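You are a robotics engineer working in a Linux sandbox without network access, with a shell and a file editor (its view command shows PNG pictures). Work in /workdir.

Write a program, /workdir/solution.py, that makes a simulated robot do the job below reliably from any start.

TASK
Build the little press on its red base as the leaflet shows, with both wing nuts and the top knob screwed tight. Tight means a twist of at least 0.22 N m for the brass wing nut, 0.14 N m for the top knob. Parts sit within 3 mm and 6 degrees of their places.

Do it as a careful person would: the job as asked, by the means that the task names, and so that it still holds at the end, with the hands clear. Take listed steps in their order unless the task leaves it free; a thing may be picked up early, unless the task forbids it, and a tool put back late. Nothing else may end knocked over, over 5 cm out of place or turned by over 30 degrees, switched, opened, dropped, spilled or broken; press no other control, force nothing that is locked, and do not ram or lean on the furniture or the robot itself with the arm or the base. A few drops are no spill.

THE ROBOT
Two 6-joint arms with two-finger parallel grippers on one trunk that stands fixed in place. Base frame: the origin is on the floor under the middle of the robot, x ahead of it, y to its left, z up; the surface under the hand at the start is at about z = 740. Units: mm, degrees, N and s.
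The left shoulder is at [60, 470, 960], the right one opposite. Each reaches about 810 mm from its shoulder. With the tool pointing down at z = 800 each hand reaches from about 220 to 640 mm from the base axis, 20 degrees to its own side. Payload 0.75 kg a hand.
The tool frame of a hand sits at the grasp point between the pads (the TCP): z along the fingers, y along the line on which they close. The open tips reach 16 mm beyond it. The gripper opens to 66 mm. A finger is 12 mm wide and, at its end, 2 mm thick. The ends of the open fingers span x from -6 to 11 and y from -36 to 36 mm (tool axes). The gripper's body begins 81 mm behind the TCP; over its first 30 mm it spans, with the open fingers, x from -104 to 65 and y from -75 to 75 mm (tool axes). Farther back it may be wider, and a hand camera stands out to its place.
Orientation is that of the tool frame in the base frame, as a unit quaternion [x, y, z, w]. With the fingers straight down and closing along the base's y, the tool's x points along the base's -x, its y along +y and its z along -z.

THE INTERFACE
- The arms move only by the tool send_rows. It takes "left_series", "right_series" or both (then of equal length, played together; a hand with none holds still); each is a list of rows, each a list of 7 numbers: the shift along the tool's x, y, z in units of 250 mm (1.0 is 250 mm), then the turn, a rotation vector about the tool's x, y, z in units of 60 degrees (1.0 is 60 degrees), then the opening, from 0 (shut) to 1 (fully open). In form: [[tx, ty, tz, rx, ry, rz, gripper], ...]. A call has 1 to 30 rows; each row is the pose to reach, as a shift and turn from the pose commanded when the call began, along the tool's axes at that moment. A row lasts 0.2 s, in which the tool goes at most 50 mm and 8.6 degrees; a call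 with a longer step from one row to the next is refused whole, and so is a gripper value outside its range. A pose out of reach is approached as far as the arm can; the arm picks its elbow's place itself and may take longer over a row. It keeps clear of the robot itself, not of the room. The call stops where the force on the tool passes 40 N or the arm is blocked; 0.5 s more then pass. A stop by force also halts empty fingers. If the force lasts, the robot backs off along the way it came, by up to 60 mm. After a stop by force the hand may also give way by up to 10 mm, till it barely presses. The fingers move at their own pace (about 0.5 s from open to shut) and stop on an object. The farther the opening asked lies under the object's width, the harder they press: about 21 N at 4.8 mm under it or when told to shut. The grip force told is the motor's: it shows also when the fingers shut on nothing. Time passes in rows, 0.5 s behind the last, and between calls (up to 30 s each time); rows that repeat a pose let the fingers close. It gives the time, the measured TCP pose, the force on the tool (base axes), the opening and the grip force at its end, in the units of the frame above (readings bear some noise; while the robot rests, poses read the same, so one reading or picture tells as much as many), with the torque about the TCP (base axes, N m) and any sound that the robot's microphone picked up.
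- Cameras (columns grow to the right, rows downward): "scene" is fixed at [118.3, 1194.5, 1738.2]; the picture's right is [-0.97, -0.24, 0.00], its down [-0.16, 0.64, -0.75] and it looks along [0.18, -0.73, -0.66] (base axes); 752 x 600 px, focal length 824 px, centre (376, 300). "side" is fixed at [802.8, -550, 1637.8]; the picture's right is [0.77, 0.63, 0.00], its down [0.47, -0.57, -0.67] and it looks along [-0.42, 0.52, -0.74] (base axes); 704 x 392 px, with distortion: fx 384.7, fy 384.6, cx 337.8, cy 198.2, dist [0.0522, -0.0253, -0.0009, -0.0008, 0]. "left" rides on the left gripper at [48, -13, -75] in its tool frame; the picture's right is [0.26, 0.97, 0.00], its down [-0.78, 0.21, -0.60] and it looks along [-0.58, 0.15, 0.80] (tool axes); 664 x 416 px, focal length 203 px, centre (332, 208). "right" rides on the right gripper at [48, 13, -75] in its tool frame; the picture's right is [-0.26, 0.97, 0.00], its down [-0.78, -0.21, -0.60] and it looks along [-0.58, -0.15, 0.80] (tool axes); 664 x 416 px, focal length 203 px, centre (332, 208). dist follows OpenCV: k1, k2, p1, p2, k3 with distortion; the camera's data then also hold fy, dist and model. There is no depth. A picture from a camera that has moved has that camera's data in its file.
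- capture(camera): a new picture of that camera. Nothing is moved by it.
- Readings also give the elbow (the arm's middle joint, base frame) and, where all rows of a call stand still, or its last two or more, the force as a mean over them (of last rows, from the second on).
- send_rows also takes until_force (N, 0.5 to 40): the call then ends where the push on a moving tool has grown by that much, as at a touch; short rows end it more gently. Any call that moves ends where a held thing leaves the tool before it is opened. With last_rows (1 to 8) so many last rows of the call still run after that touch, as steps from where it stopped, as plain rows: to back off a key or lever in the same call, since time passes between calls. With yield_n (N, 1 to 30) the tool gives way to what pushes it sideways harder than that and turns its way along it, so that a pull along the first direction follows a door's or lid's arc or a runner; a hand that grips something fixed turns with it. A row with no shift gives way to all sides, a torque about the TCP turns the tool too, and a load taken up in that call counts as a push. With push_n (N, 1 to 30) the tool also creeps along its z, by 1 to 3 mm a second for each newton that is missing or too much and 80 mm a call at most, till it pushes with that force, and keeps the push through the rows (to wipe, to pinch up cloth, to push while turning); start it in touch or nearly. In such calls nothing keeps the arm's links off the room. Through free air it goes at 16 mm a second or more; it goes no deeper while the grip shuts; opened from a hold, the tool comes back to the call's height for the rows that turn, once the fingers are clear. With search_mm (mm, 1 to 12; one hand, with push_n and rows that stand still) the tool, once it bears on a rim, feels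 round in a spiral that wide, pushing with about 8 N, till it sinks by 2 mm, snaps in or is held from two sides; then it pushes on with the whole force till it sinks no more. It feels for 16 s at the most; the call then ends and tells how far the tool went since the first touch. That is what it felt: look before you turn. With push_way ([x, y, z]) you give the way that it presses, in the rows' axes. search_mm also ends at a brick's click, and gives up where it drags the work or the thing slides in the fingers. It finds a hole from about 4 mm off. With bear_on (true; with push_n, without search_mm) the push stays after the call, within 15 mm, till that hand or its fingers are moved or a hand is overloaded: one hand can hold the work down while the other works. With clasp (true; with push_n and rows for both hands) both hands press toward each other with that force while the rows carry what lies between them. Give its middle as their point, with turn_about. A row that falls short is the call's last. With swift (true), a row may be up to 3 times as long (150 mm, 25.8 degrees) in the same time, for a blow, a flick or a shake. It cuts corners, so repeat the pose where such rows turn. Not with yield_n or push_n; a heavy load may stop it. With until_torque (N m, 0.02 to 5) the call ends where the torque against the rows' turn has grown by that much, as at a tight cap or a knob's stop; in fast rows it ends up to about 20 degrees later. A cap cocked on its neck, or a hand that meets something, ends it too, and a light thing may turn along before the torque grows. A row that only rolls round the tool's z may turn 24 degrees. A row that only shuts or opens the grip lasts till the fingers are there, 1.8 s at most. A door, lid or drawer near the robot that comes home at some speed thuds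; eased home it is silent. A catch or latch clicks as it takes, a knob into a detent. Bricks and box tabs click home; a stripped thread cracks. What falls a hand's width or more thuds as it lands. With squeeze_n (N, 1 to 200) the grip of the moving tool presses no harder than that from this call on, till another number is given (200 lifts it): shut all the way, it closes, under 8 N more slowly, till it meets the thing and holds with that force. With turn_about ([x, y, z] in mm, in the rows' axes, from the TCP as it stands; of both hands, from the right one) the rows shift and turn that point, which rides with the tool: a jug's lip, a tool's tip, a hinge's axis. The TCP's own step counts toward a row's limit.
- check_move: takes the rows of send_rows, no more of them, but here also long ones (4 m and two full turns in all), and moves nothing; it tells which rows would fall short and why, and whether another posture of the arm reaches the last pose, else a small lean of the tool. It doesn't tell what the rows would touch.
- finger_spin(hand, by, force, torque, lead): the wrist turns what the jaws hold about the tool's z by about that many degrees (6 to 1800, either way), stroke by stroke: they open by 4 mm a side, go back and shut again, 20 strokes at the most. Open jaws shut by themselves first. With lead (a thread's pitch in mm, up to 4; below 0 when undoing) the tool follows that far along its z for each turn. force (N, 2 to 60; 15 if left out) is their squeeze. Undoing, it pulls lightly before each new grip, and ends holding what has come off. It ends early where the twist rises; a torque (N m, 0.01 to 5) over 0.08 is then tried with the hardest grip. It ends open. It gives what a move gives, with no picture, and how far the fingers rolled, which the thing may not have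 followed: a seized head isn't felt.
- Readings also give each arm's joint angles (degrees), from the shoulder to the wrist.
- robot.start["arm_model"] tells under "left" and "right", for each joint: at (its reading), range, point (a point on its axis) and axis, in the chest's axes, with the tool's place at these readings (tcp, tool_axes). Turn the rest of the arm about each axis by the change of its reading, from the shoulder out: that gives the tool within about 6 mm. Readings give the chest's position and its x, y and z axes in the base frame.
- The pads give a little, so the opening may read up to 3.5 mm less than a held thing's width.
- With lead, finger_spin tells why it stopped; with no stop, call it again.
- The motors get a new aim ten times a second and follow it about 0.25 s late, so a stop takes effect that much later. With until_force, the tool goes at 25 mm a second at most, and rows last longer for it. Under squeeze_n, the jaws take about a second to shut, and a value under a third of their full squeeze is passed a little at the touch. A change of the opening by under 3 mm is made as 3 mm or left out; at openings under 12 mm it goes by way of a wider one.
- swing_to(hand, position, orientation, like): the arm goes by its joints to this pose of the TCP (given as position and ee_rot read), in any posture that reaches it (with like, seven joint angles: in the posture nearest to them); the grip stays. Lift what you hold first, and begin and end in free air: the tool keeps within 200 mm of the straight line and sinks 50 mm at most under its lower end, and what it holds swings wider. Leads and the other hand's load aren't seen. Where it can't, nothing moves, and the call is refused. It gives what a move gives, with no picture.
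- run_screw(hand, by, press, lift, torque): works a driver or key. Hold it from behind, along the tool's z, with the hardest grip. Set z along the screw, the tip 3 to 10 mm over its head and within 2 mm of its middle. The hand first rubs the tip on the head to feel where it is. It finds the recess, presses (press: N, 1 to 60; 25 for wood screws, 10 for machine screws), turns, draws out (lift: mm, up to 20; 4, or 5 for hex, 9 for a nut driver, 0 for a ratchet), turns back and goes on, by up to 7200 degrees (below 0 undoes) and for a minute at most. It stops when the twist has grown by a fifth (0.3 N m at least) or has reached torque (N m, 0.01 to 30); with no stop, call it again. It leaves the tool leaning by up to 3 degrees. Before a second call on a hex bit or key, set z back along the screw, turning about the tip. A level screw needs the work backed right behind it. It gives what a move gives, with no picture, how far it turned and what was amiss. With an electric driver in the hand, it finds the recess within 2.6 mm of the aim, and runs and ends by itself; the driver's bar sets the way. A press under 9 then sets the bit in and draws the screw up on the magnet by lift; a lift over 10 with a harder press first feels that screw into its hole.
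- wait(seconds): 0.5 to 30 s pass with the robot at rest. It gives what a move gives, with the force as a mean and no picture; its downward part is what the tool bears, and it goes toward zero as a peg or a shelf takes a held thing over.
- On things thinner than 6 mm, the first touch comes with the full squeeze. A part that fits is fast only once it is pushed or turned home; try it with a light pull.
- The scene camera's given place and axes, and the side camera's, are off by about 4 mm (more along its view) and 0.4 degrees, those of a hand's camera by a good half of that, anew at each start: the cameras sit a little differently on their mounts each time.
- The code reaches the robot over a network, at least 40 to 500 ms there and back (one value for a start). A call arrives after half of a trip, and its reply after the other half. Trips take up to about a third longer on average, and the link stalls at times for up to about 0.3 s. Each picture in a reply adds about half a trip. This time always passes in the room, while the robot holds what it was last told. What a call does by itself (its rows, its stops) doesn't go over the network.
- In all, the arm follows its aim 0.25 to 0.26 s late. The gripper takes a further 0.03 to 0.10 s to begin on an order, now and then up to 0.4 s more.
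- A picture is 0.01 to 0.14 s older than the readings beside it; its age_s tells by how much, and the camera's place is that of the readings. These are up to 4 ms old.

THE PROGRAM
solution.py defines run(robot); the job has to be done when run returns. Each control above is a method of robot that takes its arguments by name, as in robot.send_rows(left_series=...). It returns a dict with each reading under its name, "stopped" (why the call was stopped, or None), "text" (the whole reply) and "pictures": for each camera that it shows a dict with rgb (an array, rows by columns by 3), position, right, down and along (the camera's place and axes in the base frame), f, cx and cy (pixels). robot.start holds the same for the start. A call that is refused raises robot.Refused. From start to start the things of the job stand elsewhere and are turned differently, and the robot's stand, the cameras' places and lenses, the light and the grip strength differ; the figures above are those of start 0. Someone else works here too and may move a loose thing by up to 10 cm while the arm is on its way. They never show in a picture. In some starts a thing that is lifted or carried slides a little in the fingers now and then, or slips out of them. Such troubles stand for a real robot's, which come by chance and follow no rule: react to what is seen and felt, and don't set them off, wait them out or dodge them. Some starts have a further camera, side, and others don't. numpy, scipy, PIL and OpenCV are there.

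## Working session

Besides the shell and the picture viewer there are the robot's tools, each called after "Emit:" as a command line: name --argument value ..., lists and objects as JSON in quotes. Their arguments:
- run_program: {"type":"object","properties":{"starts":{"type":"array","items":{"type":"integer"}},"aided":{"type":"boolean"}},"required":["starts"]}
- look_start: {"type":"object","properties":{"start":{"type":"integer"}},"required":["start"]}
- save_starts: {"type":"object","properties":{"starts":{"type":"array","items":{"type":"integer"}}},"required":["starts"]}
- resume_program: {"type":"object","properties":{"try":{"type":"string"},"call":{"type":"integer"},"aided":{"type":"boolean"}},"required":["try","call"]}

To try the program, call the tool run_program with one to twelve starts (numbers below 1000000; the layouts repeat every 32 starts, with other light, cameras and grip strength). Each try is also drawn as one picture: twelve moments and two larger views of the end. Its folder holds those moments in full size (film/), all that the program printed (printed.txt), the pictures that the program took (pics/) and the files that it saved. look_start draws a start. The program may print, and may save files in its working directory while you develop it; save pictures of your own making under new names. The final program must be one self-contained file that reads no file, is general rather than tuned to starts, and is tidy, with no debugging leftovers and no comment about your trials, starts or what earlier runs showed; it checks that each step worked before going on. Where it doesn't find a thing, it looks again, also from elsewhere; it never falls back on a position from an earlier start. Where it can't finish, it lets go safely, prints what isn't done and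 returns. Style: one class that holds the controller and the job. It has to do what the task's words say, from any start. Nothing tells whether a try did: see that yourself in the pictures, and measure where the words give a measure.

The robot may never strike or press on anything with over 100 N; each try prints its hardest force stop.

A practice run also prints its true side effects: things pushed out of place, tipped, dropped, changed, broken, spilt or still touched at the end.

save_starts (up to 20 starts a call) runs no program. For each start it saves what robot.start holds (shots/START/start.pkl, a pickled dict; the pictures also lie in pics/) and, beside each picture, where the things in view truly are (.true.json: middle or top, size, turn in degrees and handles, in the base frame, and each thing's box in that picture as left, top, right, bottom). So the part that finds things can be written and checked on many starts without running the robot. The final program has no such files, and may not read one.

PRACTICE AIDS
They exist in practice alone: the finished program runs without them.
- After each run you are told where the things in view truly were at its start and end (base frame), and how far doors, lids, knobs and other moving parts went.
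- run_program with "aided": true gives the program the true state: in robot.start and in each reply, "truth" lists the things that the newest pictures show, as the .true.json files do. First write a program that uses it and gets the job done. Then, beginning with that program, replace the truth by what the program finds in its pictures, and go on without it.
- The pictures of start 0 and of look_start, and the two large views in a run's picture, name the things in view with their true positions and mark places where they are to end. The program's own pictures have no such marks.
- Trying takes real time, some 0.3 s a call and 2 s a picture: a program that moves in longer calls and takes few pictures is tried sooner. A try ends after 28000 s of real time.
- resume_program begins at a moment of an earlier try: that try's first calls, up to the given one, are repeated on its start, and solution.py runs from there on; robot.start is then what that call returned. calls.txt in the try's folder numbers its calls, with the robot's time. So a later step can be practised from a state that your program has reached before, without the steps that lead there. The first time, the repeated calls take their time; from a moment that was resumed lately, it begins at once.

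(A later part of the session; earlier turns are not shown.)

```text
504 958s   in hand [ 1.3  0.1 -1.3 -1.   0.4 -1. ]
504 958s   base error [ 0.1 -0.2  0.   0.   0.  -0. ]
506 961s   fit nut q0.62 w121 [423.3 -126.3 907.5 y-15 t0] moved [-0.1 -0.   0.1 -0.6  0.2 -0.6] true [ 408 -136  917] y-15 t1 z[905 928]
506 961s   in hand [ 1.1  0.2 -1.4 -1.2  1.  -0.4]
506 961s   base error [ 0.1 -0.3  0.   0.  -0.  -0. ]
510 968s   settle (-1.1 0.7 2.8|4) (0.5 -1.3 0.2|4) (0.4 -1.5 -0.9|2) (-0.2 -0.0 -1.6|5) [0.6 0.2 0.2] elbow 75
513 971s   lower (0.2 1.3 5.2|5) (0.5 -0.9 2.8|10) (0.7 -0.9 2.7|14) [0.5 0.1 0.1]
514 976s   wiggle sank 0.1
515 977s   lower (0.8 -0.8 2.7|14) [0.3 0.2 0.1]
516 981s   wiggle sank 0.5
517 982s   lower (0.9 -0.4 2.2|16) [ 0.1  0.3 -0.1]
517 982s   > catch_thread 
521 989s   < catch_thread True
523 993s   gap 57.5 -> 57.8 force 0.2
525 994s   base error [ 0.4 -0.3  0.1  0.   0.   0. ]
525 994s   fit nut q0.62 w142 [425.6 -126.8 893.8 y-75 t1] moved [-0.6  0.3  0.7 -0.3 -0.7 -0.6] true [ 410 -138  905] y-75 t0 z[893 916]
525 994s   seat off [0.1 0.7 0.7]
Traceback (most recent call last):
  File "/workdir/dev/devrun.py", line 140, in guarded
    try: f(d)
         ~^^^
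  File "/workdir/dev/devrun.py", line 139, in <lambda>
    def guarded(d,f=lambda d:d.run()):
                             ~~~~~^^
  File "/workdir/dev/press.py", line 1673, in run
    self.build()
    ~~~~~~~~~~^^
  File "/workdir/dev/press.py", line 1664, in build
    self.advance(kind)
    ~~~~~~~~~~~~^^^^^^
  File "/workdir/dev/devrun.py", line 133, in advance
    if s.robot.t>s.limit: raise TimeoutError
                          ^^^^^^^^^^^^^^^^^^
TimeoutError
525 994s  cpu 100 s, 259 MB

start 6: the program ran to its end; ended at 975 s after 485 calls; force stops 0; side effects: none; picture: runs/022_start6/film.png
truly, at the start (base frame, mm): drain plate middle [493.0, 321.0, 753.0], turned 159.0 degrees; stave panel middle [421.0, 166.0, 780.0], turned -67.0 degrees; stave panel middle [335.0, 55.0, 780.0], turned 130.0 degrees; stave panel middle [377.0, 428.0, 780.0], turned -111.0 degrees; stave panel middle [510.0, 425.0, 780.0], turned 135.0 degrees; stave panel middle [519.0, 198.0, 780.0], turned 84.0 degrees; press hoop middle [354.0, -375.0, 748.0], turned -5.0 degrees; press beam middle [548.0, -264.0, 797.0], turned -83.0 degrees; hand wheel middle [640.0, -90.0, 746.0], turned 3.0 degrees; brass wing nut middle [314.0, 118.0, 749.0], turned 0.0 degrees; brass wing nut middle [323.0, -88.0, 749.0], turned 109.0 degrees; top knob middle [439.0, -173.0, 751.0], turned 16.0 degrees
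truly, at the end (base frame, mm): drain plate middle [493.0, 321.0, 753.0], turned 159.0 degrees; stave panel middle [421.0, 166.0, 780.0], turned -67.0 degrees; stave panel middle [335.0, 55.0, 780.0], turned 130.0 degrees; stave panel middle [377.0, 428.0, 780.0], turned -111.0 degrees; stave panel middle [510.0, 425.0, 780.0], turned 135.0 degrees; stave panel middle [519.0, 198.0, 780.0], turned 84.0 degrees; press hoop middle [354.0, -375.0, 748.0], turned -5.0 degrees; press beam middle [460.0, 50.0, 871.0], turned -90.0 degrees; hand wheel middle [640.0, -90.0, 746.0], turned 3.0 degrees; brass wing nut middle [329.0, 299.0, 751.0], turned 19.0 degrees; brass wing nut middle [460.0, -38.0, 897.0], turned -71.0 degrees
442 892s     new nut [311.8 189.8 748.7 y-56 t91] true [301 186 749] y-58 t90 z[734 764]
442 892s  ADVANCE nut
442 892s  > pick_up nut left cost 7.4 seat None lean 32 30 w42 [311.8 189.8 748.7 y-56 t91] -> [313.4 291.1 744.9 y-72 t35] cpu 1
444 906s   fit nut q0.74 w159 [310.4 189.2 748.4 y-58 t91] moved [-0.4 -0.1  1.5 -0.9 -2.4 -2.6] true [301 186 749] y-58 t90 z[734 764]
444 906s   lies [310.4 189.2 748.4 y-58 t91]
446 908s   fit nut q0.70 w155 [310.7 189.2 748.6 y-58 t91] moved [ 0.3  0.1 -0.2 -0.  -0.2  0.3] true [301 186 749] y-58 t90 z[734 764]
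449 912s   settle S(-0.4 -0.4 8.0) (-0.4 1.6 2.2|5) (0.2 0.4 0.6|4) [0.  0.  0.3] elbow 116
452 915s   lower (0.3 0.9 -1.7|7) (0.5 0.5 -1.7|14) (0.4 0.2 -1.7|23) [-0.1  0.2  0.6]
454 918s   gap 0 -> 39.7 force 32.2
456 918s   fit nut q0.72 w118 [310.4 187.1 766.9 y-58 t91] moved [-1.5  0.4  1.4  1.3  6.9  4.4] true [302 184 766] y-57 t90 z[751 781]
456 918s   in hand [ 0.8 -0.1 -2.1 16.5 -1.2 -8.2]
456 918s  < pick_up True
456 918s  > relay 
458 923s   fit nut q0.70 w118 [313.5 292.0 769.0 y-57 t35] moved [ 0.1  0.1  0.4 -0.1 -0.  -0.3] true [308 293 778] y-57 t34 z[760 796]
458 923s   in hand [ 1.1 -0.1 -2.4 16.3 -1.2 -8. ]
462 928s   STOPPED stopped in row 1 (left hand): the held thing left the tool; the commanded pose is now the measured one
462 928s   lower (0.8 0.3 3.4|4) (-0.1 0.2 0.4|5) [ 0.3 -0.4  0.1]
462 928s   !! relay it slipped out of the fingers
nut: it slipped out of the fingers
462 928s  > withdraw 
463 930s   gap 10.8 -> 10.8 force 0.2
465 934s  > take_stock 
485 974s   fixed views dropped 1
485 974s   SURVEY 0 [467, 469, 471, 473, 476, 478, 480, 482, 485]
485 974s  stock cpu 8 12 parts; leaflet [753.6 60.0 742.8 y-0 t0]
485 974s     new plate [492.2 318.6 740.4 y0 t0] true [493 321 753] y159 t0 z[740 767]
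485 974s     new nut [329.2 296.5 740.0 y19 t0] true [329 299 751] y19 t0 z[740 763]
Traceback (most recent call last):
  File "/workdir/dev/devrun.py", line 140, in guarded
    try: f(d)
         ~^^^
  File "/workdir/dev/devrun.py", line 139, in <lambda>
    def guarded(d,f=lambda d:d.run()):
                             ~~~~~^^
  File "/workdir/dev/press.py", line 1673, in run
    self.build()
    ~~~~~~~~~~^^
  File "/workdir/dev/press.py", line 1664, in build
    self.advance(kind)
    ~~~~~~~~~~~~^^^^^^
  File "/workdir/dev/devrun.py", line 133, in advance
    if s.robot.t>s.limit: raise TimeoutError
                          ^^^^^^^^^^^^^^^^^^
TimeoutError
485 974s  cpu 85 s, 260 MB

start 7: the program ran to its end; ended at 879 s after 469 calls; force stops 0; side effects: none; picture: runs/022_start7/film.png
truly, at the start (base frame, mm): drain plate middle [619.0, 96.0, 753.0], turned -164.0 degrees; stave panel middle [324.0, 5.0, 780.0], turned 124.0 degrees; stave panel middle [591.0, 209.0, 780.0], turned 92.0 degrees; stave panel middle [465.0, 353.0, 780.0], turned 172.0 degrees; stave panel middle [473.0, 134.0, 780.0], turned 38.0 degrees; stave panel middle [406.0, 233.0, 780.0], turned 108.0 degrees; press hoop middle [341.0, -213.0, 748.0], turned 93.0 degrees; press beam middle [599.0, -331.0, 797.0], turned 14.0 degrees; hand wheel middle [632.0, -37.0, 746.0], turned 129.0 degrees; brass wing nut middle [315.0, 104.0, 749.0], turned 152.0 degrees; brass wing nut middle [586.0, -180.0, 749.0], turned 140.0 degrees; top knob middle [654.0, -200.0, 751.0], turned 72.0 degrees
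truly, at the end (base frame, mm): drain plate middle [619.0, 96.0, 753.0], turned -164.0 degrees; stave panel middle [324.0, 5.0, 780.0], turned 124.0 degrees; stave panel middle [591.0, 209.0, 780.0], turned 92.0 degrees; stave panel middle [465.0, 353.0, 780.0], turned 172.0 degrees; stave panel middle [473.0, 134.0, 780.0], turned 38.0 degrees; stave panel middle [406.0, 233.0, 780.0], turned 108.0 degrees; press hoop middle [341.0, -213.0, 748.0], turned 93.0 degrees; press beam middle [459.0, 1.0, 871.0], turned 90.0 degrees; hand wheel middle [325.0, -364.0, 746.0], turned 160.0 degrees; brass wing nut middle [460.0, 88.0, 897.0], turned -153.0 degrees; brass wing nut middle [460.0, -88.0, 905.0], turned -75.0 degrees; top knob middle [654.0, -200.0, 751.0], turned 72.0 degrees
]
371 647s  ADVANCE nut
371 647s  > pick_up nut right cost 29.3 seat None lean 46 19 w34 [455.9 -88.4 752.8 y44 t119] -> [490.0 -168.8 748.5 y0 t90] cpu 1
373 663s   fit nut q0.25 w53 [455.7 -88.4 752.5 y47 t119] moved [-0.2 -0.4  0.   0.1  2.6 -2.9] true [460 -88 905] y-75 t0 z[893 916]
373 663s   lies [456.8 -72.3 753.0 y47 t119]
373 663s  < pick_up False
373 663s  ADVANCE nut
nut: no grasp can be found for it
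373 663s  > withdraw 
375 672s  > take_stock 
395 709s   SURVEY 0 [377, 379, 381, 383, 386, 388, 390, 392, 394, 395]
395 709s  stock cpu 10 12 parts; leaflet [753.8 -51.8 742.9 y-5 t0]
395 709s     new nut [453.5 -103.8 748.4 y127 t90] true [460 -88 905] y-75 t0 z[893 916]
395 709s  ADVANCE nut
395 709s  > pick_up nut right cost 30.0 seat None lean 49 39 w34 [453.5 -103.8 748.4 y127 t90] -> [453.4 -269.0 748.5 y144 t90] cpu 1
397 724s   fit nut q0.19 w63 [452.8 -103.1 748.5 y127 t90] moved [ 1.  -0.1 -0.2 -0.  -0.1 -0.2] true [460 -88 905] y-75 t0 z[893 916]
397 724s   !! pick_up it is not where it was
nut: it is not where it was
397 724s  > withdraw 
399 731s  > take_stock 
419 768s   SURVEY 0 [401, 403, 405, 407, 410, 412, 414, 416, 418, 419]
419 768s  stock cpu 9 12 parts; leaflet [754.2 -51.5 742.9 y-5 t0]
419 768s     new nut [455.3 -85.3 753.1 y47 t119] true [460 -88 905] y-75 t0 z[893 916]
419 768s  ADVANCE nut
419 768s  > pick_up nut right cost 31.9 seat None lean 55 30 w34 [455.3 -85.3 753.1 y47 t119] -> [470.6 -256.6 748.5 y-72 t90] cpu 1
421 782s   fit nut q0.36 w48 [456.6 -85.1 752.9 y48 t119] moved [0.9 0.2 0.8 0.  1.1 0.2] true [460 -88 905] y-75 t0 z[893 916]
421 782s   lies [456.6 -85.1 752.9 y48 t119]
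423 785s   fit nut q0.18 w45 [456.5 -85.1 752.6 y51 t119] moved [-0.1 -0.3  0.1  0.1  2.3 -2.1] true [460 -88 905] y-75 t0 z[893 916]
425 787s   settle S(1.5 0.2 11.7) (-0.8 -0.4 1.9|5) [-0.2 -0.1  0.4] elbow 69
426 789s   gap 0 -> 27.4 force 27.8
427 790s   gap 50.0 -> 50.4 force 0.0
427 790s   !! pick_up the grip missed
nut: the grip missed
427 790s  > withdraw 
429 796s  > take_stock 
449 833s   SURVEY 0 [431, 433, 435, 437, 440, 442, 444, 446, 448, 449]
449 833s  stock cpu 7 12 parts; leaflet [753.6 -51.7 743.1 y-5 t0]
449 833s  ADVANCE nut
nut: no grasp can be found for it
449 833s  > withdraw 
449 833s  > take_stock 
469 878s   SURVEY 0 [451, 453, 455, 457, 460, 462, 464, 466, 468, 469]
469 878s  stock cpu 7 12 parts; leaflet [753.4 -51.6 743.4 y-5 t0]
469 878s  > withdraw 
Not done: nut, wheel, knob
469 878s  cpu 119 s, 256 MB

start 9: the program ran to its end; ended at 995 s after 555 calls; force stops 0; side effects: none; picture: runs/022_start9/film.png
truly, at the start (base frame, mm): drain plate middle [642.0, 204.0, 753.0], turned 112.0 degrees; stave panel middle [343.0, 302.0, 780.0], turned 120.0 degrees; stave panel middle [381.0, 93.0, 780.0], turned -118.0 degrees; stave panel middle [504.0, 370.0, 780.0], turned -87.0 degrees; stave panel middle [574.0, -24.0, 780.0], turned 42.0 degrees; stave panel middle [305.0, 401.0, 780.0], turned 91.0 degrees; press hoop middle [315.0, -307.0, 748.0], turned -101.0 degrees; press beam middle [540.0, -205.0, 797.0], turned -167.0 degrees; hand wheel middle [399.0, -546.0, 746.0], turned 105.0 degrees; brass wing nut middle [600.0, -313.0, 749.0], turned 172.0 degrees; brass wing nut middle [551.0, -471.0, 749.0], turned 139.0 degrees; top knob middle [537.0, -380.0, 751.0], turned 41.0 degrees
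truly, at the end (base frame, mm): drain plate middle [642.0, 204.0, 753.0], turned 112.0 degrees; stave panel middle [343.0, 302.0, 780.0], turned 120.0 degrees; stave panel middle [381.0, 93.0, 780.0], turned -118.0 degrees; stave panel middle [504.0, 370.0, 780.0], turned -87.0 degrees; stave panel middle [574.0, -24.0, 780.0], turned 42.0 degrees; stave panel middle [305.0, 401.0, 780.0], turned 91.0 degrees; press hoop middle [315.0, -307.0, 748.0], turned -101.0 degrees; press beam middle [410.0, -50.0, 871.0], turned -90.0 degrees; hand wheel middle [410.0, -49.0, 916.0], turned 180.0 degrees; brass wing nut middle [410.0, 38.0, 897.0], turned -156.0 degrees; brass wing nut middle [410.0, -138.0, 897.0], turned -86.0 degrees; top knob middle [531.0, -377.0, 751.0], turned 50.0 degrees
  -0.1   2.6  -0.7 -23.8  -3.3] true [ 539 -379  774] y41 t7 z[761 787]
484 867s   in hand [  2.5   0.7  -4.6   6.3 -24.7   1.5]
488 872s   lower (0.0 1.3 6.6|5) (0.1 1.2 6.5|7) (1.7 1.2 6.3|12) [-0.   0.2 -0.2]
490 875s   gap 46 -> 46.4 force 0.0
493 881s  > take_stock 
513 920s   SURVEY 0 [495, 497, 499, 501, 504, 506, 508, 510, 512, 513]
513 920s  stock cpu 8 12 parts; leaflet [717.5 -79.8 743.6 y-1 t0]
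513 920s     new knob [530.1 -377.2 740.1 y0 t0] true [ 530 -376  751] y45 t0 z[740 762]
513 920s  ADVANCE knob
513 920s  > pick_up knob right cost 0.2 seat 0 lean 0 0 w26 [530.1 -377.2 740.1 y0 t0] -> [412.1 -49.8 928.0 y-0 t0] cpu 0
515 931s   fit knob q0.57 w76 [531.8 -376.6 740.2 y-0 t0] moved [ 1.8  0.6  0.1 -0.   0.1 -0.4] true [ 530 -376  751] y45 t0 z[740 762]
515 931s   lies [531.8 -376.6 740.2 y-0 t0]
517 933s   fit knob q0.45 w80 [531.8 -376.9 740.0 y0 t0] moved [-0.  -0.3 -0.1  0.  -0.   0.5] true [ 530 -376  751] y45 t0 z[740 762]
520 937s   settle S(-1.1 -1.2 8.2) (-0.0 -1.1 3.0|4) (-1.0 0.0 0.8|4) [-0.3 -0.  -0.2] elbow 85
521 938s   gap 0 -> 26.1 force 26.2
523 940s   fit knob q0.55 w53 [531.2 -378.1 757.1 y0 t7] moved [-0.8 -0.9 -0.7  5.9 -3.3 -0.4] true [ 529 -377  766] y49 t0 z[755 777]
523 940s   in hand [ 3.   0.2  1.2 -0.  -6.4  0.4]
523 940s  < pick_up True
523 940s  > fit_in 
523 940s   !! fit_in there is no free way
knob: there is no free way
523 940s  > withdraw 
526 942s   fit knob q0.58 w52 [536.7 -378.4 765.5 y-0 t0] moved [-0.1 -0.   0.1 -0.1  0.1 -0.1] true [ 535 -377  774] y49 t7 z[761 787]
526 942s   in hand [ 3.   0.2  1.2 -0.1 -6.2  0.5]
530 947s   lower (0.5 -0.7 3.7|5) (0.6 -0.7 3.4|11) (1.0 -0.6 3.3|13) [-0.1  0.3 -0.1]
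532 949s   gap 46 -> 45.5 force 0.1
535 955s  > take_stock 
555 994s   SURVEY 0 [537, 539, 541, 543, 546, 548, 550, 552, 554, 555]
555 994s  stock cpu 7 12 parts; leaflet [717.3 -79.7 743.6 y-1 t0]
Traceback (most recent call last):
  File "/workdir/dev/devrun.py", line 140, in guarded
    try: f(d)
         ~^^^
  File "/workdir/dev/devrun.py", line 139, in <lambda>
    def guarded(d,f=lambda d:d.run()):
                             ~~~~~^^
  File "/workdir/dev/press.py", line 1673, in run
    self.build()
    ~~~~~~~~~~^^
  File "/workdir/dev/press.py", line 1664, in build
    self.advance(kind)
    ~~~~~~~~~~~~^^^^^^
  File "/workdir/dev/devrun.py", line 133, in advance
    if s.robot.t>s.limit: raise TimeoutError
                          ^^^^^^^^^^^^^^^^^^
TimeoutError
555 994s  cpu 98 s, 260 MB

start 11: the program ran to its end; ended at 1044 s after 612 calls; force stops 0; side effects: none; picture: runs/022_start11/film.png
truly, at the start (base frame, mm): drain plate middle [579.0, -182.0, 753.0], turned 51.0 degrees; stave panel middle [429.0, 220.0, 780.0], turned -170.0 degrees; stave panel middle [354.0, 44.0, 780.0], turned 127.0 degrees; stave panel middle [359.0, 305.0, 780.0], turned 118.0 degrees; stave panel middle [544.0, 10.0, 780.0], turned -132.0 degrees; stave panel middle [612.0, 118.0, 780.0], turned 155.0 degrees; press hoop middle [342.0, -361.0, 748.0], turned 99.0 degrees; press beam middle [530.0, -434.0, 797.0], turned 59.0 degrees; hand wheel middle [540.0, -622.0, 746.0], turned 23.0 degrees; brass wing nut middle [284.0, -206.0, 749.0], turned -171.0 degrees; brass wing nut middle [470.0, -260.0, 749.0], turned -148.0 degrees; top knob middle [385.0, -670.0, 751.0], turned 176.0 degrees
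truly, at the end (base frame, mm): drain plate middle [579.0, -182.0, 753.0], turned 51.0 degrees; stave panel middle [429.0, 220.0, 780.0], turned -170.0 degrees; stave panel middle [354.0, 44.0, 780.0], turned 127.0 degrees; stave panel middle [359.0, 305.0, 780.0], turned 118.0 degrees; stave panel middle [544.0, 10.0, 780.0], turned -132.0 degrees; stave panel middle [612.0, 118.0, 780.0], turned 155.0 degrees; press hoop middle [342.0, -361.0, 748.0], turned 99.0 degrees; press beam middle [409.0, -150.0, 871.0], turned 90.0 degrees; hand wheel middle [410.0, -150.0, 916.0], turned 89.0 degrees; brass wing nut middle [410.0, -62.0, 897.0], turned -53.0 degrees; brass wing nut middle [410.0, -238.0, 897.0], turned 113.0 degrees; top knob middle [409.0, -150.0, 939.0], turned -139.0 degrees; scrap tray middle [420.0, 800.0, 754.0], turned -90.0 degrees
7  0.2 -0.8 -0.2]
414 683s   base error [ 0.1  0.1 -0.1  0.  -0.   0. ]
415 685s   settle (0.0 0.2 0.7|2) [-0.4 -0.4  0.2] elbow 71
419 688s   lower (0.4 0.5 7.5|4) (-0.1 0.2 5.2|4) (0.1 -0.4 3.6|12) (0.2 -0.4 3.5|14) [-0.6 -0.3  0. ]
420 692s   wiggle sank 0.9
421 693s   lower (-0.4 -1.2 2.5|16) [-0.6 -0.2  0.1]
422 697s   wiggle sank 0.2
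423 698s   lower (-0.3 -1.1 2.2|19) [-0.9  0.1  0.1]
423 698s   > catch_thread 
426 702s   < catch_thread True
428 705s   gap 46 -> 45.9 force 0.0
430 706s   base error [ 0.1 -0.  -0.2 -0.   0.  -0. ]
430 706s   fit knob q0.71 w78 [407.6 -147.0 933.2 y45 t1] moved [-1.8  2.4  5.4 -0.4 -0.5 -0.7] true [ 409 -150  939] y-139 t0 z[928 950]
430 706s   seat off [-2.9  0.4  5.4]
430 706s   !! fit_in it does not sit right
knob: it does not sit right
430 706s  > withdraw 
432 711s  > take_stock 
452 746s   SURVEY 0 [434, 436, 438, 440, 443, 445, 447, 449, 451, 452]
472 786s   SURVEY 1 [454, 456, 458, 460, 463, 465, 467, 469, 471, 472]
492 821s   SURVEY 2 [474, 476, 478, 480, 483, 485, 487, 489, 491, 492]
492 821s  stock cpu 10 11 parts; leaflet [672.3 -122.0 742.8 y-0 t0]
492 821s  ADVANCE knob
knob: it is nowhere to be seen
492 821s  > withdraw 
492 821s  > take_stock 
512 857s   SURVEY 0 [494, 496, 498, 500, 503, 505, 507, 509, 511, 512]
532 897s   SURVEY 1 [514, 516, 518, 520, 523, 525, 527, 529, 531, 532]
552 932s   SURVEY 2 [534, 536, 538, 540, 543, 545, 547, 549, 551, 552]
552 932s  stock cpu 10 11 parts; leaflet [672.0 -122.1 742.9 y-0 t0]
552 932s  ADVANCE knob
knob: it is nowhere to be seen
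552 932s  > withdraw 
552 932s  > take_stock 
572 968s   SURVEY 0 [554, 556, 558, 560, 563, 565, 567, 569, 571, 572]
592 1008s   SURVEY 1 [574, 576, 578, 580, 583, 585, 587, 589, 591, 592]
612 1043s   SURVEY 2 [594, 596, 598, 600, 603, 605, 607, 609, 611, 612]
612 1043s  stock cpu 11 11 parts; leaflet [671.9 -121.9 742.8 y-0 t0]
Traceback (most recent call last):
  File "/workdir/dev/devrun.py", line 140, in guarded
    try: f(d)
         ~^^^
  File "/workdir/dev/devrun.py", line 139, in <lambda>
    def guarded(d,f=lambda d:d.run()):
                             ~~~~~^^
  File "/workdir/dev/press.py", line 1673, in run
    self.build()
    ~~~~~~~~~~^^
  File "/workdir/dev/press.py", line 1664, in build
    self.advance(kind)
    ~~~~~~~~~~~~^^^^^^
  File "/workdir/dev/devrun.py", line 133, in advance
    if s.robot.t>s.limit: raise TimeoutError
                          ^^^^^^^^^^^^^^^^^^
TimeoutError
612 1043s  cpu 110 s, 310 MB
```

```bash
cd /workdir
for n in 1 2 4 5 8 10; do echo "== $n"; grep -E "> pick|!!|STOPPED|TEXT|seat off|^[a-z]+:" runs/022_start$n/printed.txt | cut -c1-150 | sed 's/ cpu.*//' | head -34; done
```

```text
== 1
49 132s  > pick_up plate right cost 3.7 seat 0 lean 31 31 w15 [548.8 -5.2 740.1 y-0 t0] -> [415.6 -57.8 754.0 y-30 t0]
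79 198s   seat off [-0.1  0.3  0.4]
79 198s  > pick_up stave right cost 3.1 seat 1 lean 30 30 w8 [344.2 78.8 740.0 y75 t0] -> [431.0 -10.2 754.0 y72 t0]
108 236s   seat off [-0.4 -0.9 -0.5]
108 236s  > pick_up stave left cost 2.9 seat 0 lean 30 30 w8 [448.0 178.2 740.1 y-10 t0] -> [465.6 -57.8 754.0 y0 t0]
143 297s   seat off [ 0.1 -3.5 -2.2]
143 297s   !! fit_in it does not sit right
stave: it does not sit right
165 345s  > pick_up stave right cost 0.4 seat 0 lean 8 10 w8 [465.7 -61.3 751.8 y-1 t1] -> [465.6 -57.8 754.0 y0 t0]
238 468s   !! fit_in it does not go in
stave: it does not go in
269 527s  > pick_up stave left cost 5.7 seat 0 lean 30 30 w8 [444.0 301.2 740.0 y-38 t0] -> [465.6 -57.8 754.0 y0 t0]
297 582s   !! fit_in the hand does not come to rest in its place
stave: the hand does not come to rest in its place
330 646s  > pick_up stave left cost 5.7 seat None lean 0 0 w8 [340.1 216.6 739.9 y180 t0] -> [310.0 48.0 740.0 y-90 t0]
350 690s  > pick_up stave right cost 1.2 seat 0 lean 10 10 w8 [310.6 49.6 740.0 y-89 t0] -> [465.6 -57.8 754.0 y0 t0]
378 741s   seat off [-0.1  0.1  0.7]
378 741s  > pick_up stave left cost 1.2 seat 3 lean 19 19 w8 [445.3 302.9 738.8 y-37 t1] -> [375.1 -87.1 754.0 y-144 t0]
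405 786s   seat off [0.3 0.6 0.5]
405 786s  > pick_up stave right cost 5.3 seat 4 lean 29 30 w8 [298.8 177.3 740.0 y-4 t0] -> [431.0 -105.3 754.0 y-72 t0]
434 839s   seat off [-0.3  0.1 -0.3]
stave: no grasp can be found for it
456 888s  > pick_up stave right cost 17.6 seat None lean 48 38 w57 [519.1 -26.6 746.3 y-93 t87] -> [560.0 -178.0 740.0 y90 t0]
458 905s   !! pick_up it is not where it was
stave: it is not where it was
== 2
48 116s  > pick_up plate left cost 1.0 seat 0 lean 20 20 w15 [535.3 352.7 740.4 y-0 t0] -> [458.6 -6.1 754.0 y-30 t0]
74 169s   seat off [ 0.3 -0.2  0.3]
74 169s  > pick_up stave left cost 3.0 seat 0 lean 30 30 w8 [431.3 330.4 739.9 y130 t0] -> [508.6 -6.1 754.0 y0 t0]
103 207s   seat off [-0.8  0.4 -0.6]
103 207s  > pick_up stave left cost 8.1 seat None lean 0 0 w8 [306.6 376.7 740.0 y41 t0] -> [311.8 31.0 740.0 y30 t0]
123 235s  > pick_up stave left cost 3.0 seat 1 lean 30 30 w8 [306.1 29.1 740.8 y32 t1] -> [474.0 41.4 754.0 y72 t0]
178 311s   seat off [-0.4 -0.5 -0.5]
178 311s  > pick_up stave left cost 4.6 seat 4 lean 30 30 w8 [512.1 217.1 740.0 y-134 t0] -> [474.0 -53.7 754.0 y-72 t0]
211 352s   seat off [-0.3  0.3 -0.7]
211 352s  > pick_up stave left cost 9.3 seat None lean 29 30 w8 [597.6 107.8 740.0 y-52 t0] -> [308.2 29.0 740.0 y-150 t0]
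233 382s  > pick_up stave left cost 0.2 seat 2 lean 0 0 w8 [308.2 29.4 739.6 y-149 t0] -> [418.1 23.2 754.0 y144 t0]
244 397s   STOPPED stopped in row 7 (left hand): the held thing left the tool; the commanded pose is now the measured one
244 397s   TEXT ['heard: thud']
244 397s   !! fit_in it slipped out of the fingers
stave: it slipped out of the fingers
267 441s  > pick_up stave right cost 11.8 seat None lean 29 29 w57 [582.4 -67.8 740.1 y66 t0] -> [550.0 -148.0 740.0 y90 t0]
289 473s  > pick_up stave right cost 0.4 seat 2 lean 9 10 w8 [551.6 -149.6 740.2 y85 t1] -> [418.1 23.2 754.0 y144 t0]
319 511s   seat off [ 0.2 -0.3  0.7]
stave: no grasp can be found for it
stave: no grasp can be found for it
stave: no grasp can be found for it
stave: no grasp can be found for it
stave: no grasp can be found for it
== 4
48 121s  > pick_up nut left cost 18.2 seat None lean 29 30 w11 [574.9 68.8 748.4 y-2 t90] -> [320.6 -116.6 748.5 y-72 t90]
78 190s  > pick_up plate left cost 1.3 seat 0 lean 10 10 w15 [677.8 393.6 740.1 y0 t0] -> [462.1 41.5 754.0 y-45 t0]
111 234s   seat off [ 0.5 -0.1 -0. ]
111 234s  > pick_up stave left cost 1.1 seat 0 lean 19 19 w8 [452.2 212.2 739.7 y27 t0] -> [512.1 41.5 754.0 y0 t0]
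140 273s   seat off [-1.   0.8  0.4]
140 273s  > pick_up stave left cost 3.2 seat 4 lean 30 30 w8 [523.8 246.8 739.9 y-73 t0] -> [477.5 -6.1 754.0 y-72 t0]
171 314s   seat off [-0.3  0.5 -0. ]
171 314s  > pick_up stave left cost 0.8 seat 1 lean 0 0 w8 [336.4 119.3 740.1 y107 t0] -> [477.5 89.0 754.0 y72 t0]
203 356s   seat off [-1.7  0.2  5.7]
203 356s   !! fit_in it does not sit right
stave: it does not sit right
225 401s  > pick_up stave left cost 3.2 seat 1 lean 0 0 w8 [475.8 89.2 759.7 y73 t1] -> [477.5 89.0 754.0 y72 t0]
236 423s   !! fit_in out of reach
stave: out of reach
241 438s   TEXT ['heard: thud, thud, thud']
260 476s  > pick_up stave left cost 1.4 seat 1 lean 10 10 w8 [460.6 519.3 739.8 y-120 t0] -> [477.5 89.0 754.0 y72 t0]
260 476s   !! pick_up there is no free way
stave: there is no free way
321 616s  > pick_up stave left cost 3.0 seat 1 lean 9 10 w8 [347.3 209.8 740.2 y-58 t0] -> [477.5 89.0 754.0 y72 t0]
321 616s   !! pick_up there is no free way
stave: there is no free way
382 750s  > pick_up stave left cost 3.0 seat 1 lean 29 29 w8 [460.6 519.3 739.8 y-120 t0] -> [477.5 89.0 754.0 y72 t0]
467 871s   !! fit_in it is not in its place
stave: it is not in its place
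489 919s  > pick_up stave left cost 3.1 seat 1 lean 30 29 w8 [347.3 209.8 740.2 y-58 t0] -> [477.5 89.0 754.0 y72 t0]
571 1046s   seat off [-1.5  2.8 12.6]
571 1046s   !! fit_in it does not sit right
stave: it does not sit right
== 5
48 123s  > pick_up plate left cost 4.6 seat 0 lean 31 31 w15 [675.7 308.1 740.1 y-1 t0] -> [463.8 -56.4 754.0 y15 t0]
79 190s   seat off [ 0.3 -0.5  0.2]
79 190s  > pick_up stave right cost 1.0 seat 0 lean 20 19 w8 [295.0 35.8 740.2 y-25 t0] -> [513.8 -56.4 754.0 y0 t0]
116 243s   seat off [-0.5 -0.1  0.4]
116 243s  > pick_up stave left cost 2.9 seat 1 lean 30 30 w8 [653.9 143.4 739.9 y41 t0] -> [479.2 -8.8 754.0 y72 t0]
146 291s   seat off [-0.1 -0.5  0.1]
146 291s  > pick_up stave right cost 2.9 seat 4 lean 29 30 w8 [416.6 91.6 740.1 y-37 t0] -> [479.2 -103.9 754.0 y-72 t0]
158 315s   STOPPED stopped in row 1 (right hand): the held thing left the tool; the commanded pose is now the measured one
158 315s   !! fit_in it slipped out of the fingers
stave: it slipped out of the fingers
181 362s  > pick_up stave right cost 3.0 seat 4 lean 29 30 w8 [402.7 86.8 740.2 y-36 t0] -> [479.2 -103.9 754.0 y-72 t0]
209 408s   seat off [-0.1  0.5  0. ]
209 408s  > pick_up stave left cost 1.8 seat 3 lean 20 19 w8 [528.4 122.9 740.0 y-117 t0] -> [423.3 -85.8 754.0 y-144 t0]
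237 449s   seat off [-1.8  5.3  4.2]
237 449s   !! fit_in it does not sit right
stave: it does not sit right
259 495s  > pick_up stave right cost 0.4 seat 3 lean 0 0 w8 [417.1 -68.7 740.0 y-148 t0] -> [423.3 -85.8 754.0 y-144 t0]
261 511s  > pick_up stave right cost 0.6 seat 3 lean 9 10 w8 [419.2 -79.7 739.9 y-148 t1] -> [423.3 -85.8 754.0 y-144 t0]
270 525s   !! pick_up the grip missed
stave: the grip missed
292 570s  > pick_up stave right cost 0.7 seat 3 lean 0 0 w8 [417.3 -70.6 739.9 y-147 t1] -> [423.3 -85.8 754.0 y-144 t0]
294 587s  > pick_up stave left cost 3.5 seat 3 lean 30 30 w8 [462.9 247.6 739.9 y-129 t0] -> [423.3 -85.8 754.0 y-144 t0]
324 632s   !! fit_in the hand does not come to rest in its place
stave: the hand does not come to rest in its place
357 690s  > pick_up stave left cost 4.6 seat 3 lean 20 19 w8 [463.6 249.7 739.4 y-128 t1] -> [423.3 -85.8 754.0 y-144 t0]
416 776s   !! fit_in the hand does not come to rest in its place
stave: the hand does not come to rest in its place
451 837s  > pick_up stave left cost 4.6 seat 3 lean 30 30 w8 [466.0 248.5 740.3 y-128 t0] -> [423.3 -85.8 754.0 y-144 t0]
527 950s   seat off [-5.6 -5.8  7.2]
527 950s   !! fit_in it does not sit right
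stave: it does not sit right
== 8
48 123s  > pick_up plate left cost 2.4 seat 0 lean 10 10 w15 [450.7 202.9 740.4 y-0 t0] -> [409.1 -56.6 754.0 y-30 t0]
76 182s   seat off [0.2 0.  0.7]
76 182s  > pick_up stave left cost 3.1 seat 1 lean 29 29 w8 [292.6 387.6 740.3 y-32 t1] -> [424.6 -9.1 754.0 y72 t0]
150 306s   !! fit_in it does not go in
stave: it does not go in
183 370s  > pick_up stave left cost 3.2 seat 1 lean 30 30 w8 [570.5 60.3 739.8 y78 t0] -> [424.6 -9.1 754.0 y72 t0]
211 414s   seat off [-0.2 -0.2 -0.5]
211 414s  > pick_up stave right cost 1.2 seat 0 lean 19 19 w8 [336.1 92.0 740.0 y-68 t0] -> [459.1 -56.6 754.0 y0 t0]
245 473s   seat off [-1.4 -0.4  0.2]
245 473s  > pick_up stave left cost 1.2 seat 3 lean 9 10 w8 [292.6 386.4 742.5 y-33 t1] -> [368.7 -86.0 754.0 y-144 t0]
275 517s   seat off [-1.7  3.9  5.4]
275 517s   !! fit_in it does not sit right
stave: it does not sit right
297 564s  > pick_up stave right cost 0.4 seat 3 lean 0 0 w8 [367.0 -82.1 759.4 y-144 t0] -> [368.7 -86.0 754.0 y-144 t0]
357 654s   seat off [ 0.4 -1.9 10.4]
357 654s   !! fit_in it does not sit right
stave: it does not sit right
379 701s  > pick_up stave right cost 0.7 seat 3 lean 0 0 w8 [369.1 -87.9 764.4 y-143 t1] -> [368.7 -86.0 754.0 y-144 t0]
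455 822s   !! fit_in it does not go in
stave: it does not go in
490 881s  > pick_up stave left cost 1.8 seat 3 lean 19 19 w8 [444.3 341.3 739.7 y141 t0] -> [368.7 -86.0 754.0 y-144 t0]
517 934s   seat off [0.3 1.  0.2]
517 934s  > pick_up stave right cost 8.0 seat None lean 20 19 w8 [507.0 -21.6 740.1 y-99 t0] -> [490.0 -202.0 740.0 y-90 t0]
== 10
50 138s  > pick_up plate left cost 2.7 seat 0 lean 10 10 w15 [460.8 339.9 739.1 y-1 t0] -> [425.1 -39.2 754.0 y-30 t0]
88 227s   seat off [-0.2  0.5  0.6]
88 227s  > pick_up stave right cost 3.0 seat 1 lean 29 30 w8 [348.3 24.9 740.0 y96 t0] -> [440.5 8.4 754.0 y72 t0]
118 280s   seat off [-0.3 -0.4 -0.4]
118 280s  > pick_up stave right cost 1.0 seat 0 lean 19 19 w8 [310.3 113.0 740.0 y-4 t0] -> [475.1 -39.2 754.0 y0 t0]
149 326s   seat off [-0.6 -0.3  0.6]
149 326s  > pick_up stave left cost 1.5 seat 3 lean 20 19 w8 [312.1 245.7 740.0 y117 t0] -> [384.6 -68.6 754.0 y-144 t0]
179 377s   seat off [ 0.4  0.6 -0. ]
179 377s  > pick_up stave left cost 7.0 seat None lean 10 10 w8 [455.4 89.6 740.1 y-82 t0] -> [310.0 62.0 740.0 y90 t0]
201 414s  > pick_up stave right cost 0.6 seat 4 lean 10 10 w8 [310.1 61.8 740.1 y91 t0] -> [440.5 -86.7 754.0 y-72 t0]
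233 472s   seat off [0.1 0.1 0.4]
233 472s  > pick_up stave right cost 5.6 seat 2 lean 30 30 w8 [588.6 13.0 739.8 y111 t0] -> [384.6 -9.8 754.0 y144 t0]
261 514s   seat off [ 0.3 -0.1  0.2]
261 514s  > pick_up hoop right cost 12.0 seat 0 lean 0 0 w3 [295.1 -464.9 740.6 y1 t1] -> [425.1 -39.2 831.0 y60 t0]
290 561s   seat off [ 1.3 -0.1 -1.2]
290 561s  > pick_up beam right cost 0.2 seat 0 lean 0 0 w32 [517.6 -498.2 740.0 y62 t1] -> [425.1 -39.2 814.0 y90 t0]
330 619s   seat off [-0.1  0.1 -0.6]
330 619s  > pick_up nut right cost 7.1 seat None lean 24 30 w42 [508.4 -163.7 748.6 y36 t89] -> [307.9 127.1 744.9 y144 t35]
332 628s  > pick_up nut right cost 7.9 seat None lean 20 35 w42 [316.2 -60.7 748.6 y-62 t91] -> [307.9 127.1 744.9 y144 t35]
360 678s  > pick_up nut left cost 0.2 seat 1 lean 0 0 w42 [305.8 125.6 740.8 y144 t0] -> [425.1 48.8 893.0 y-105 t0]
392 736s   seat off [-0.   0.7  0.2]
394 741s   seat off [-0.8  0.1 -0.1]
448 865s   STOPPED stopped in row 4 (left hand): the torque grew by the amount asked; the commanded pose is now the measured one
457 875s   seat off [-0.4  0.6 -0.1]
457 875s  > pick_up nut right cost 12.9 seat None lean 35 45 w42 [509.6 -163.4 753.0 y38 t116] -> [306.6 -118.9 744.9 y72 t35]
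460 887s  > pick_up nut right cost 7.8 seat None lean 22 30 w42 [509.4 -163.5 748.8 y37 t87] -> [306.6 41.1 744.9 y72 t35]
492 934s  > pick_up nut right cost 0.4 seat 0 lean 1 0 w42 [302.4 43.6 740.4 y75 t1] -> [425.1 -127.2 893.0 y-15 t0]
525 994s   seat off [0.1 0.7 0.7]
```

```bash
cd /workdir; wc -l dev/src/*.py; df -h . | tail -1; du -sh runs
```

```text
  154 dev/src/10_head.py
  145 dev/src/20_shapes.py
  222 dev/src/30_vision.py
  132 dev/src/40_room.py
  191 dev/src/50_plan.py
   69 dev/src/55_find.py
  150 dev/src/60_control.py
  365 dev/src/65_hands.py
  255 dev/src/70_job.py
 1683 total
/dev/vda        252G  3.1G   79G   4% /
1.5G	runs
```

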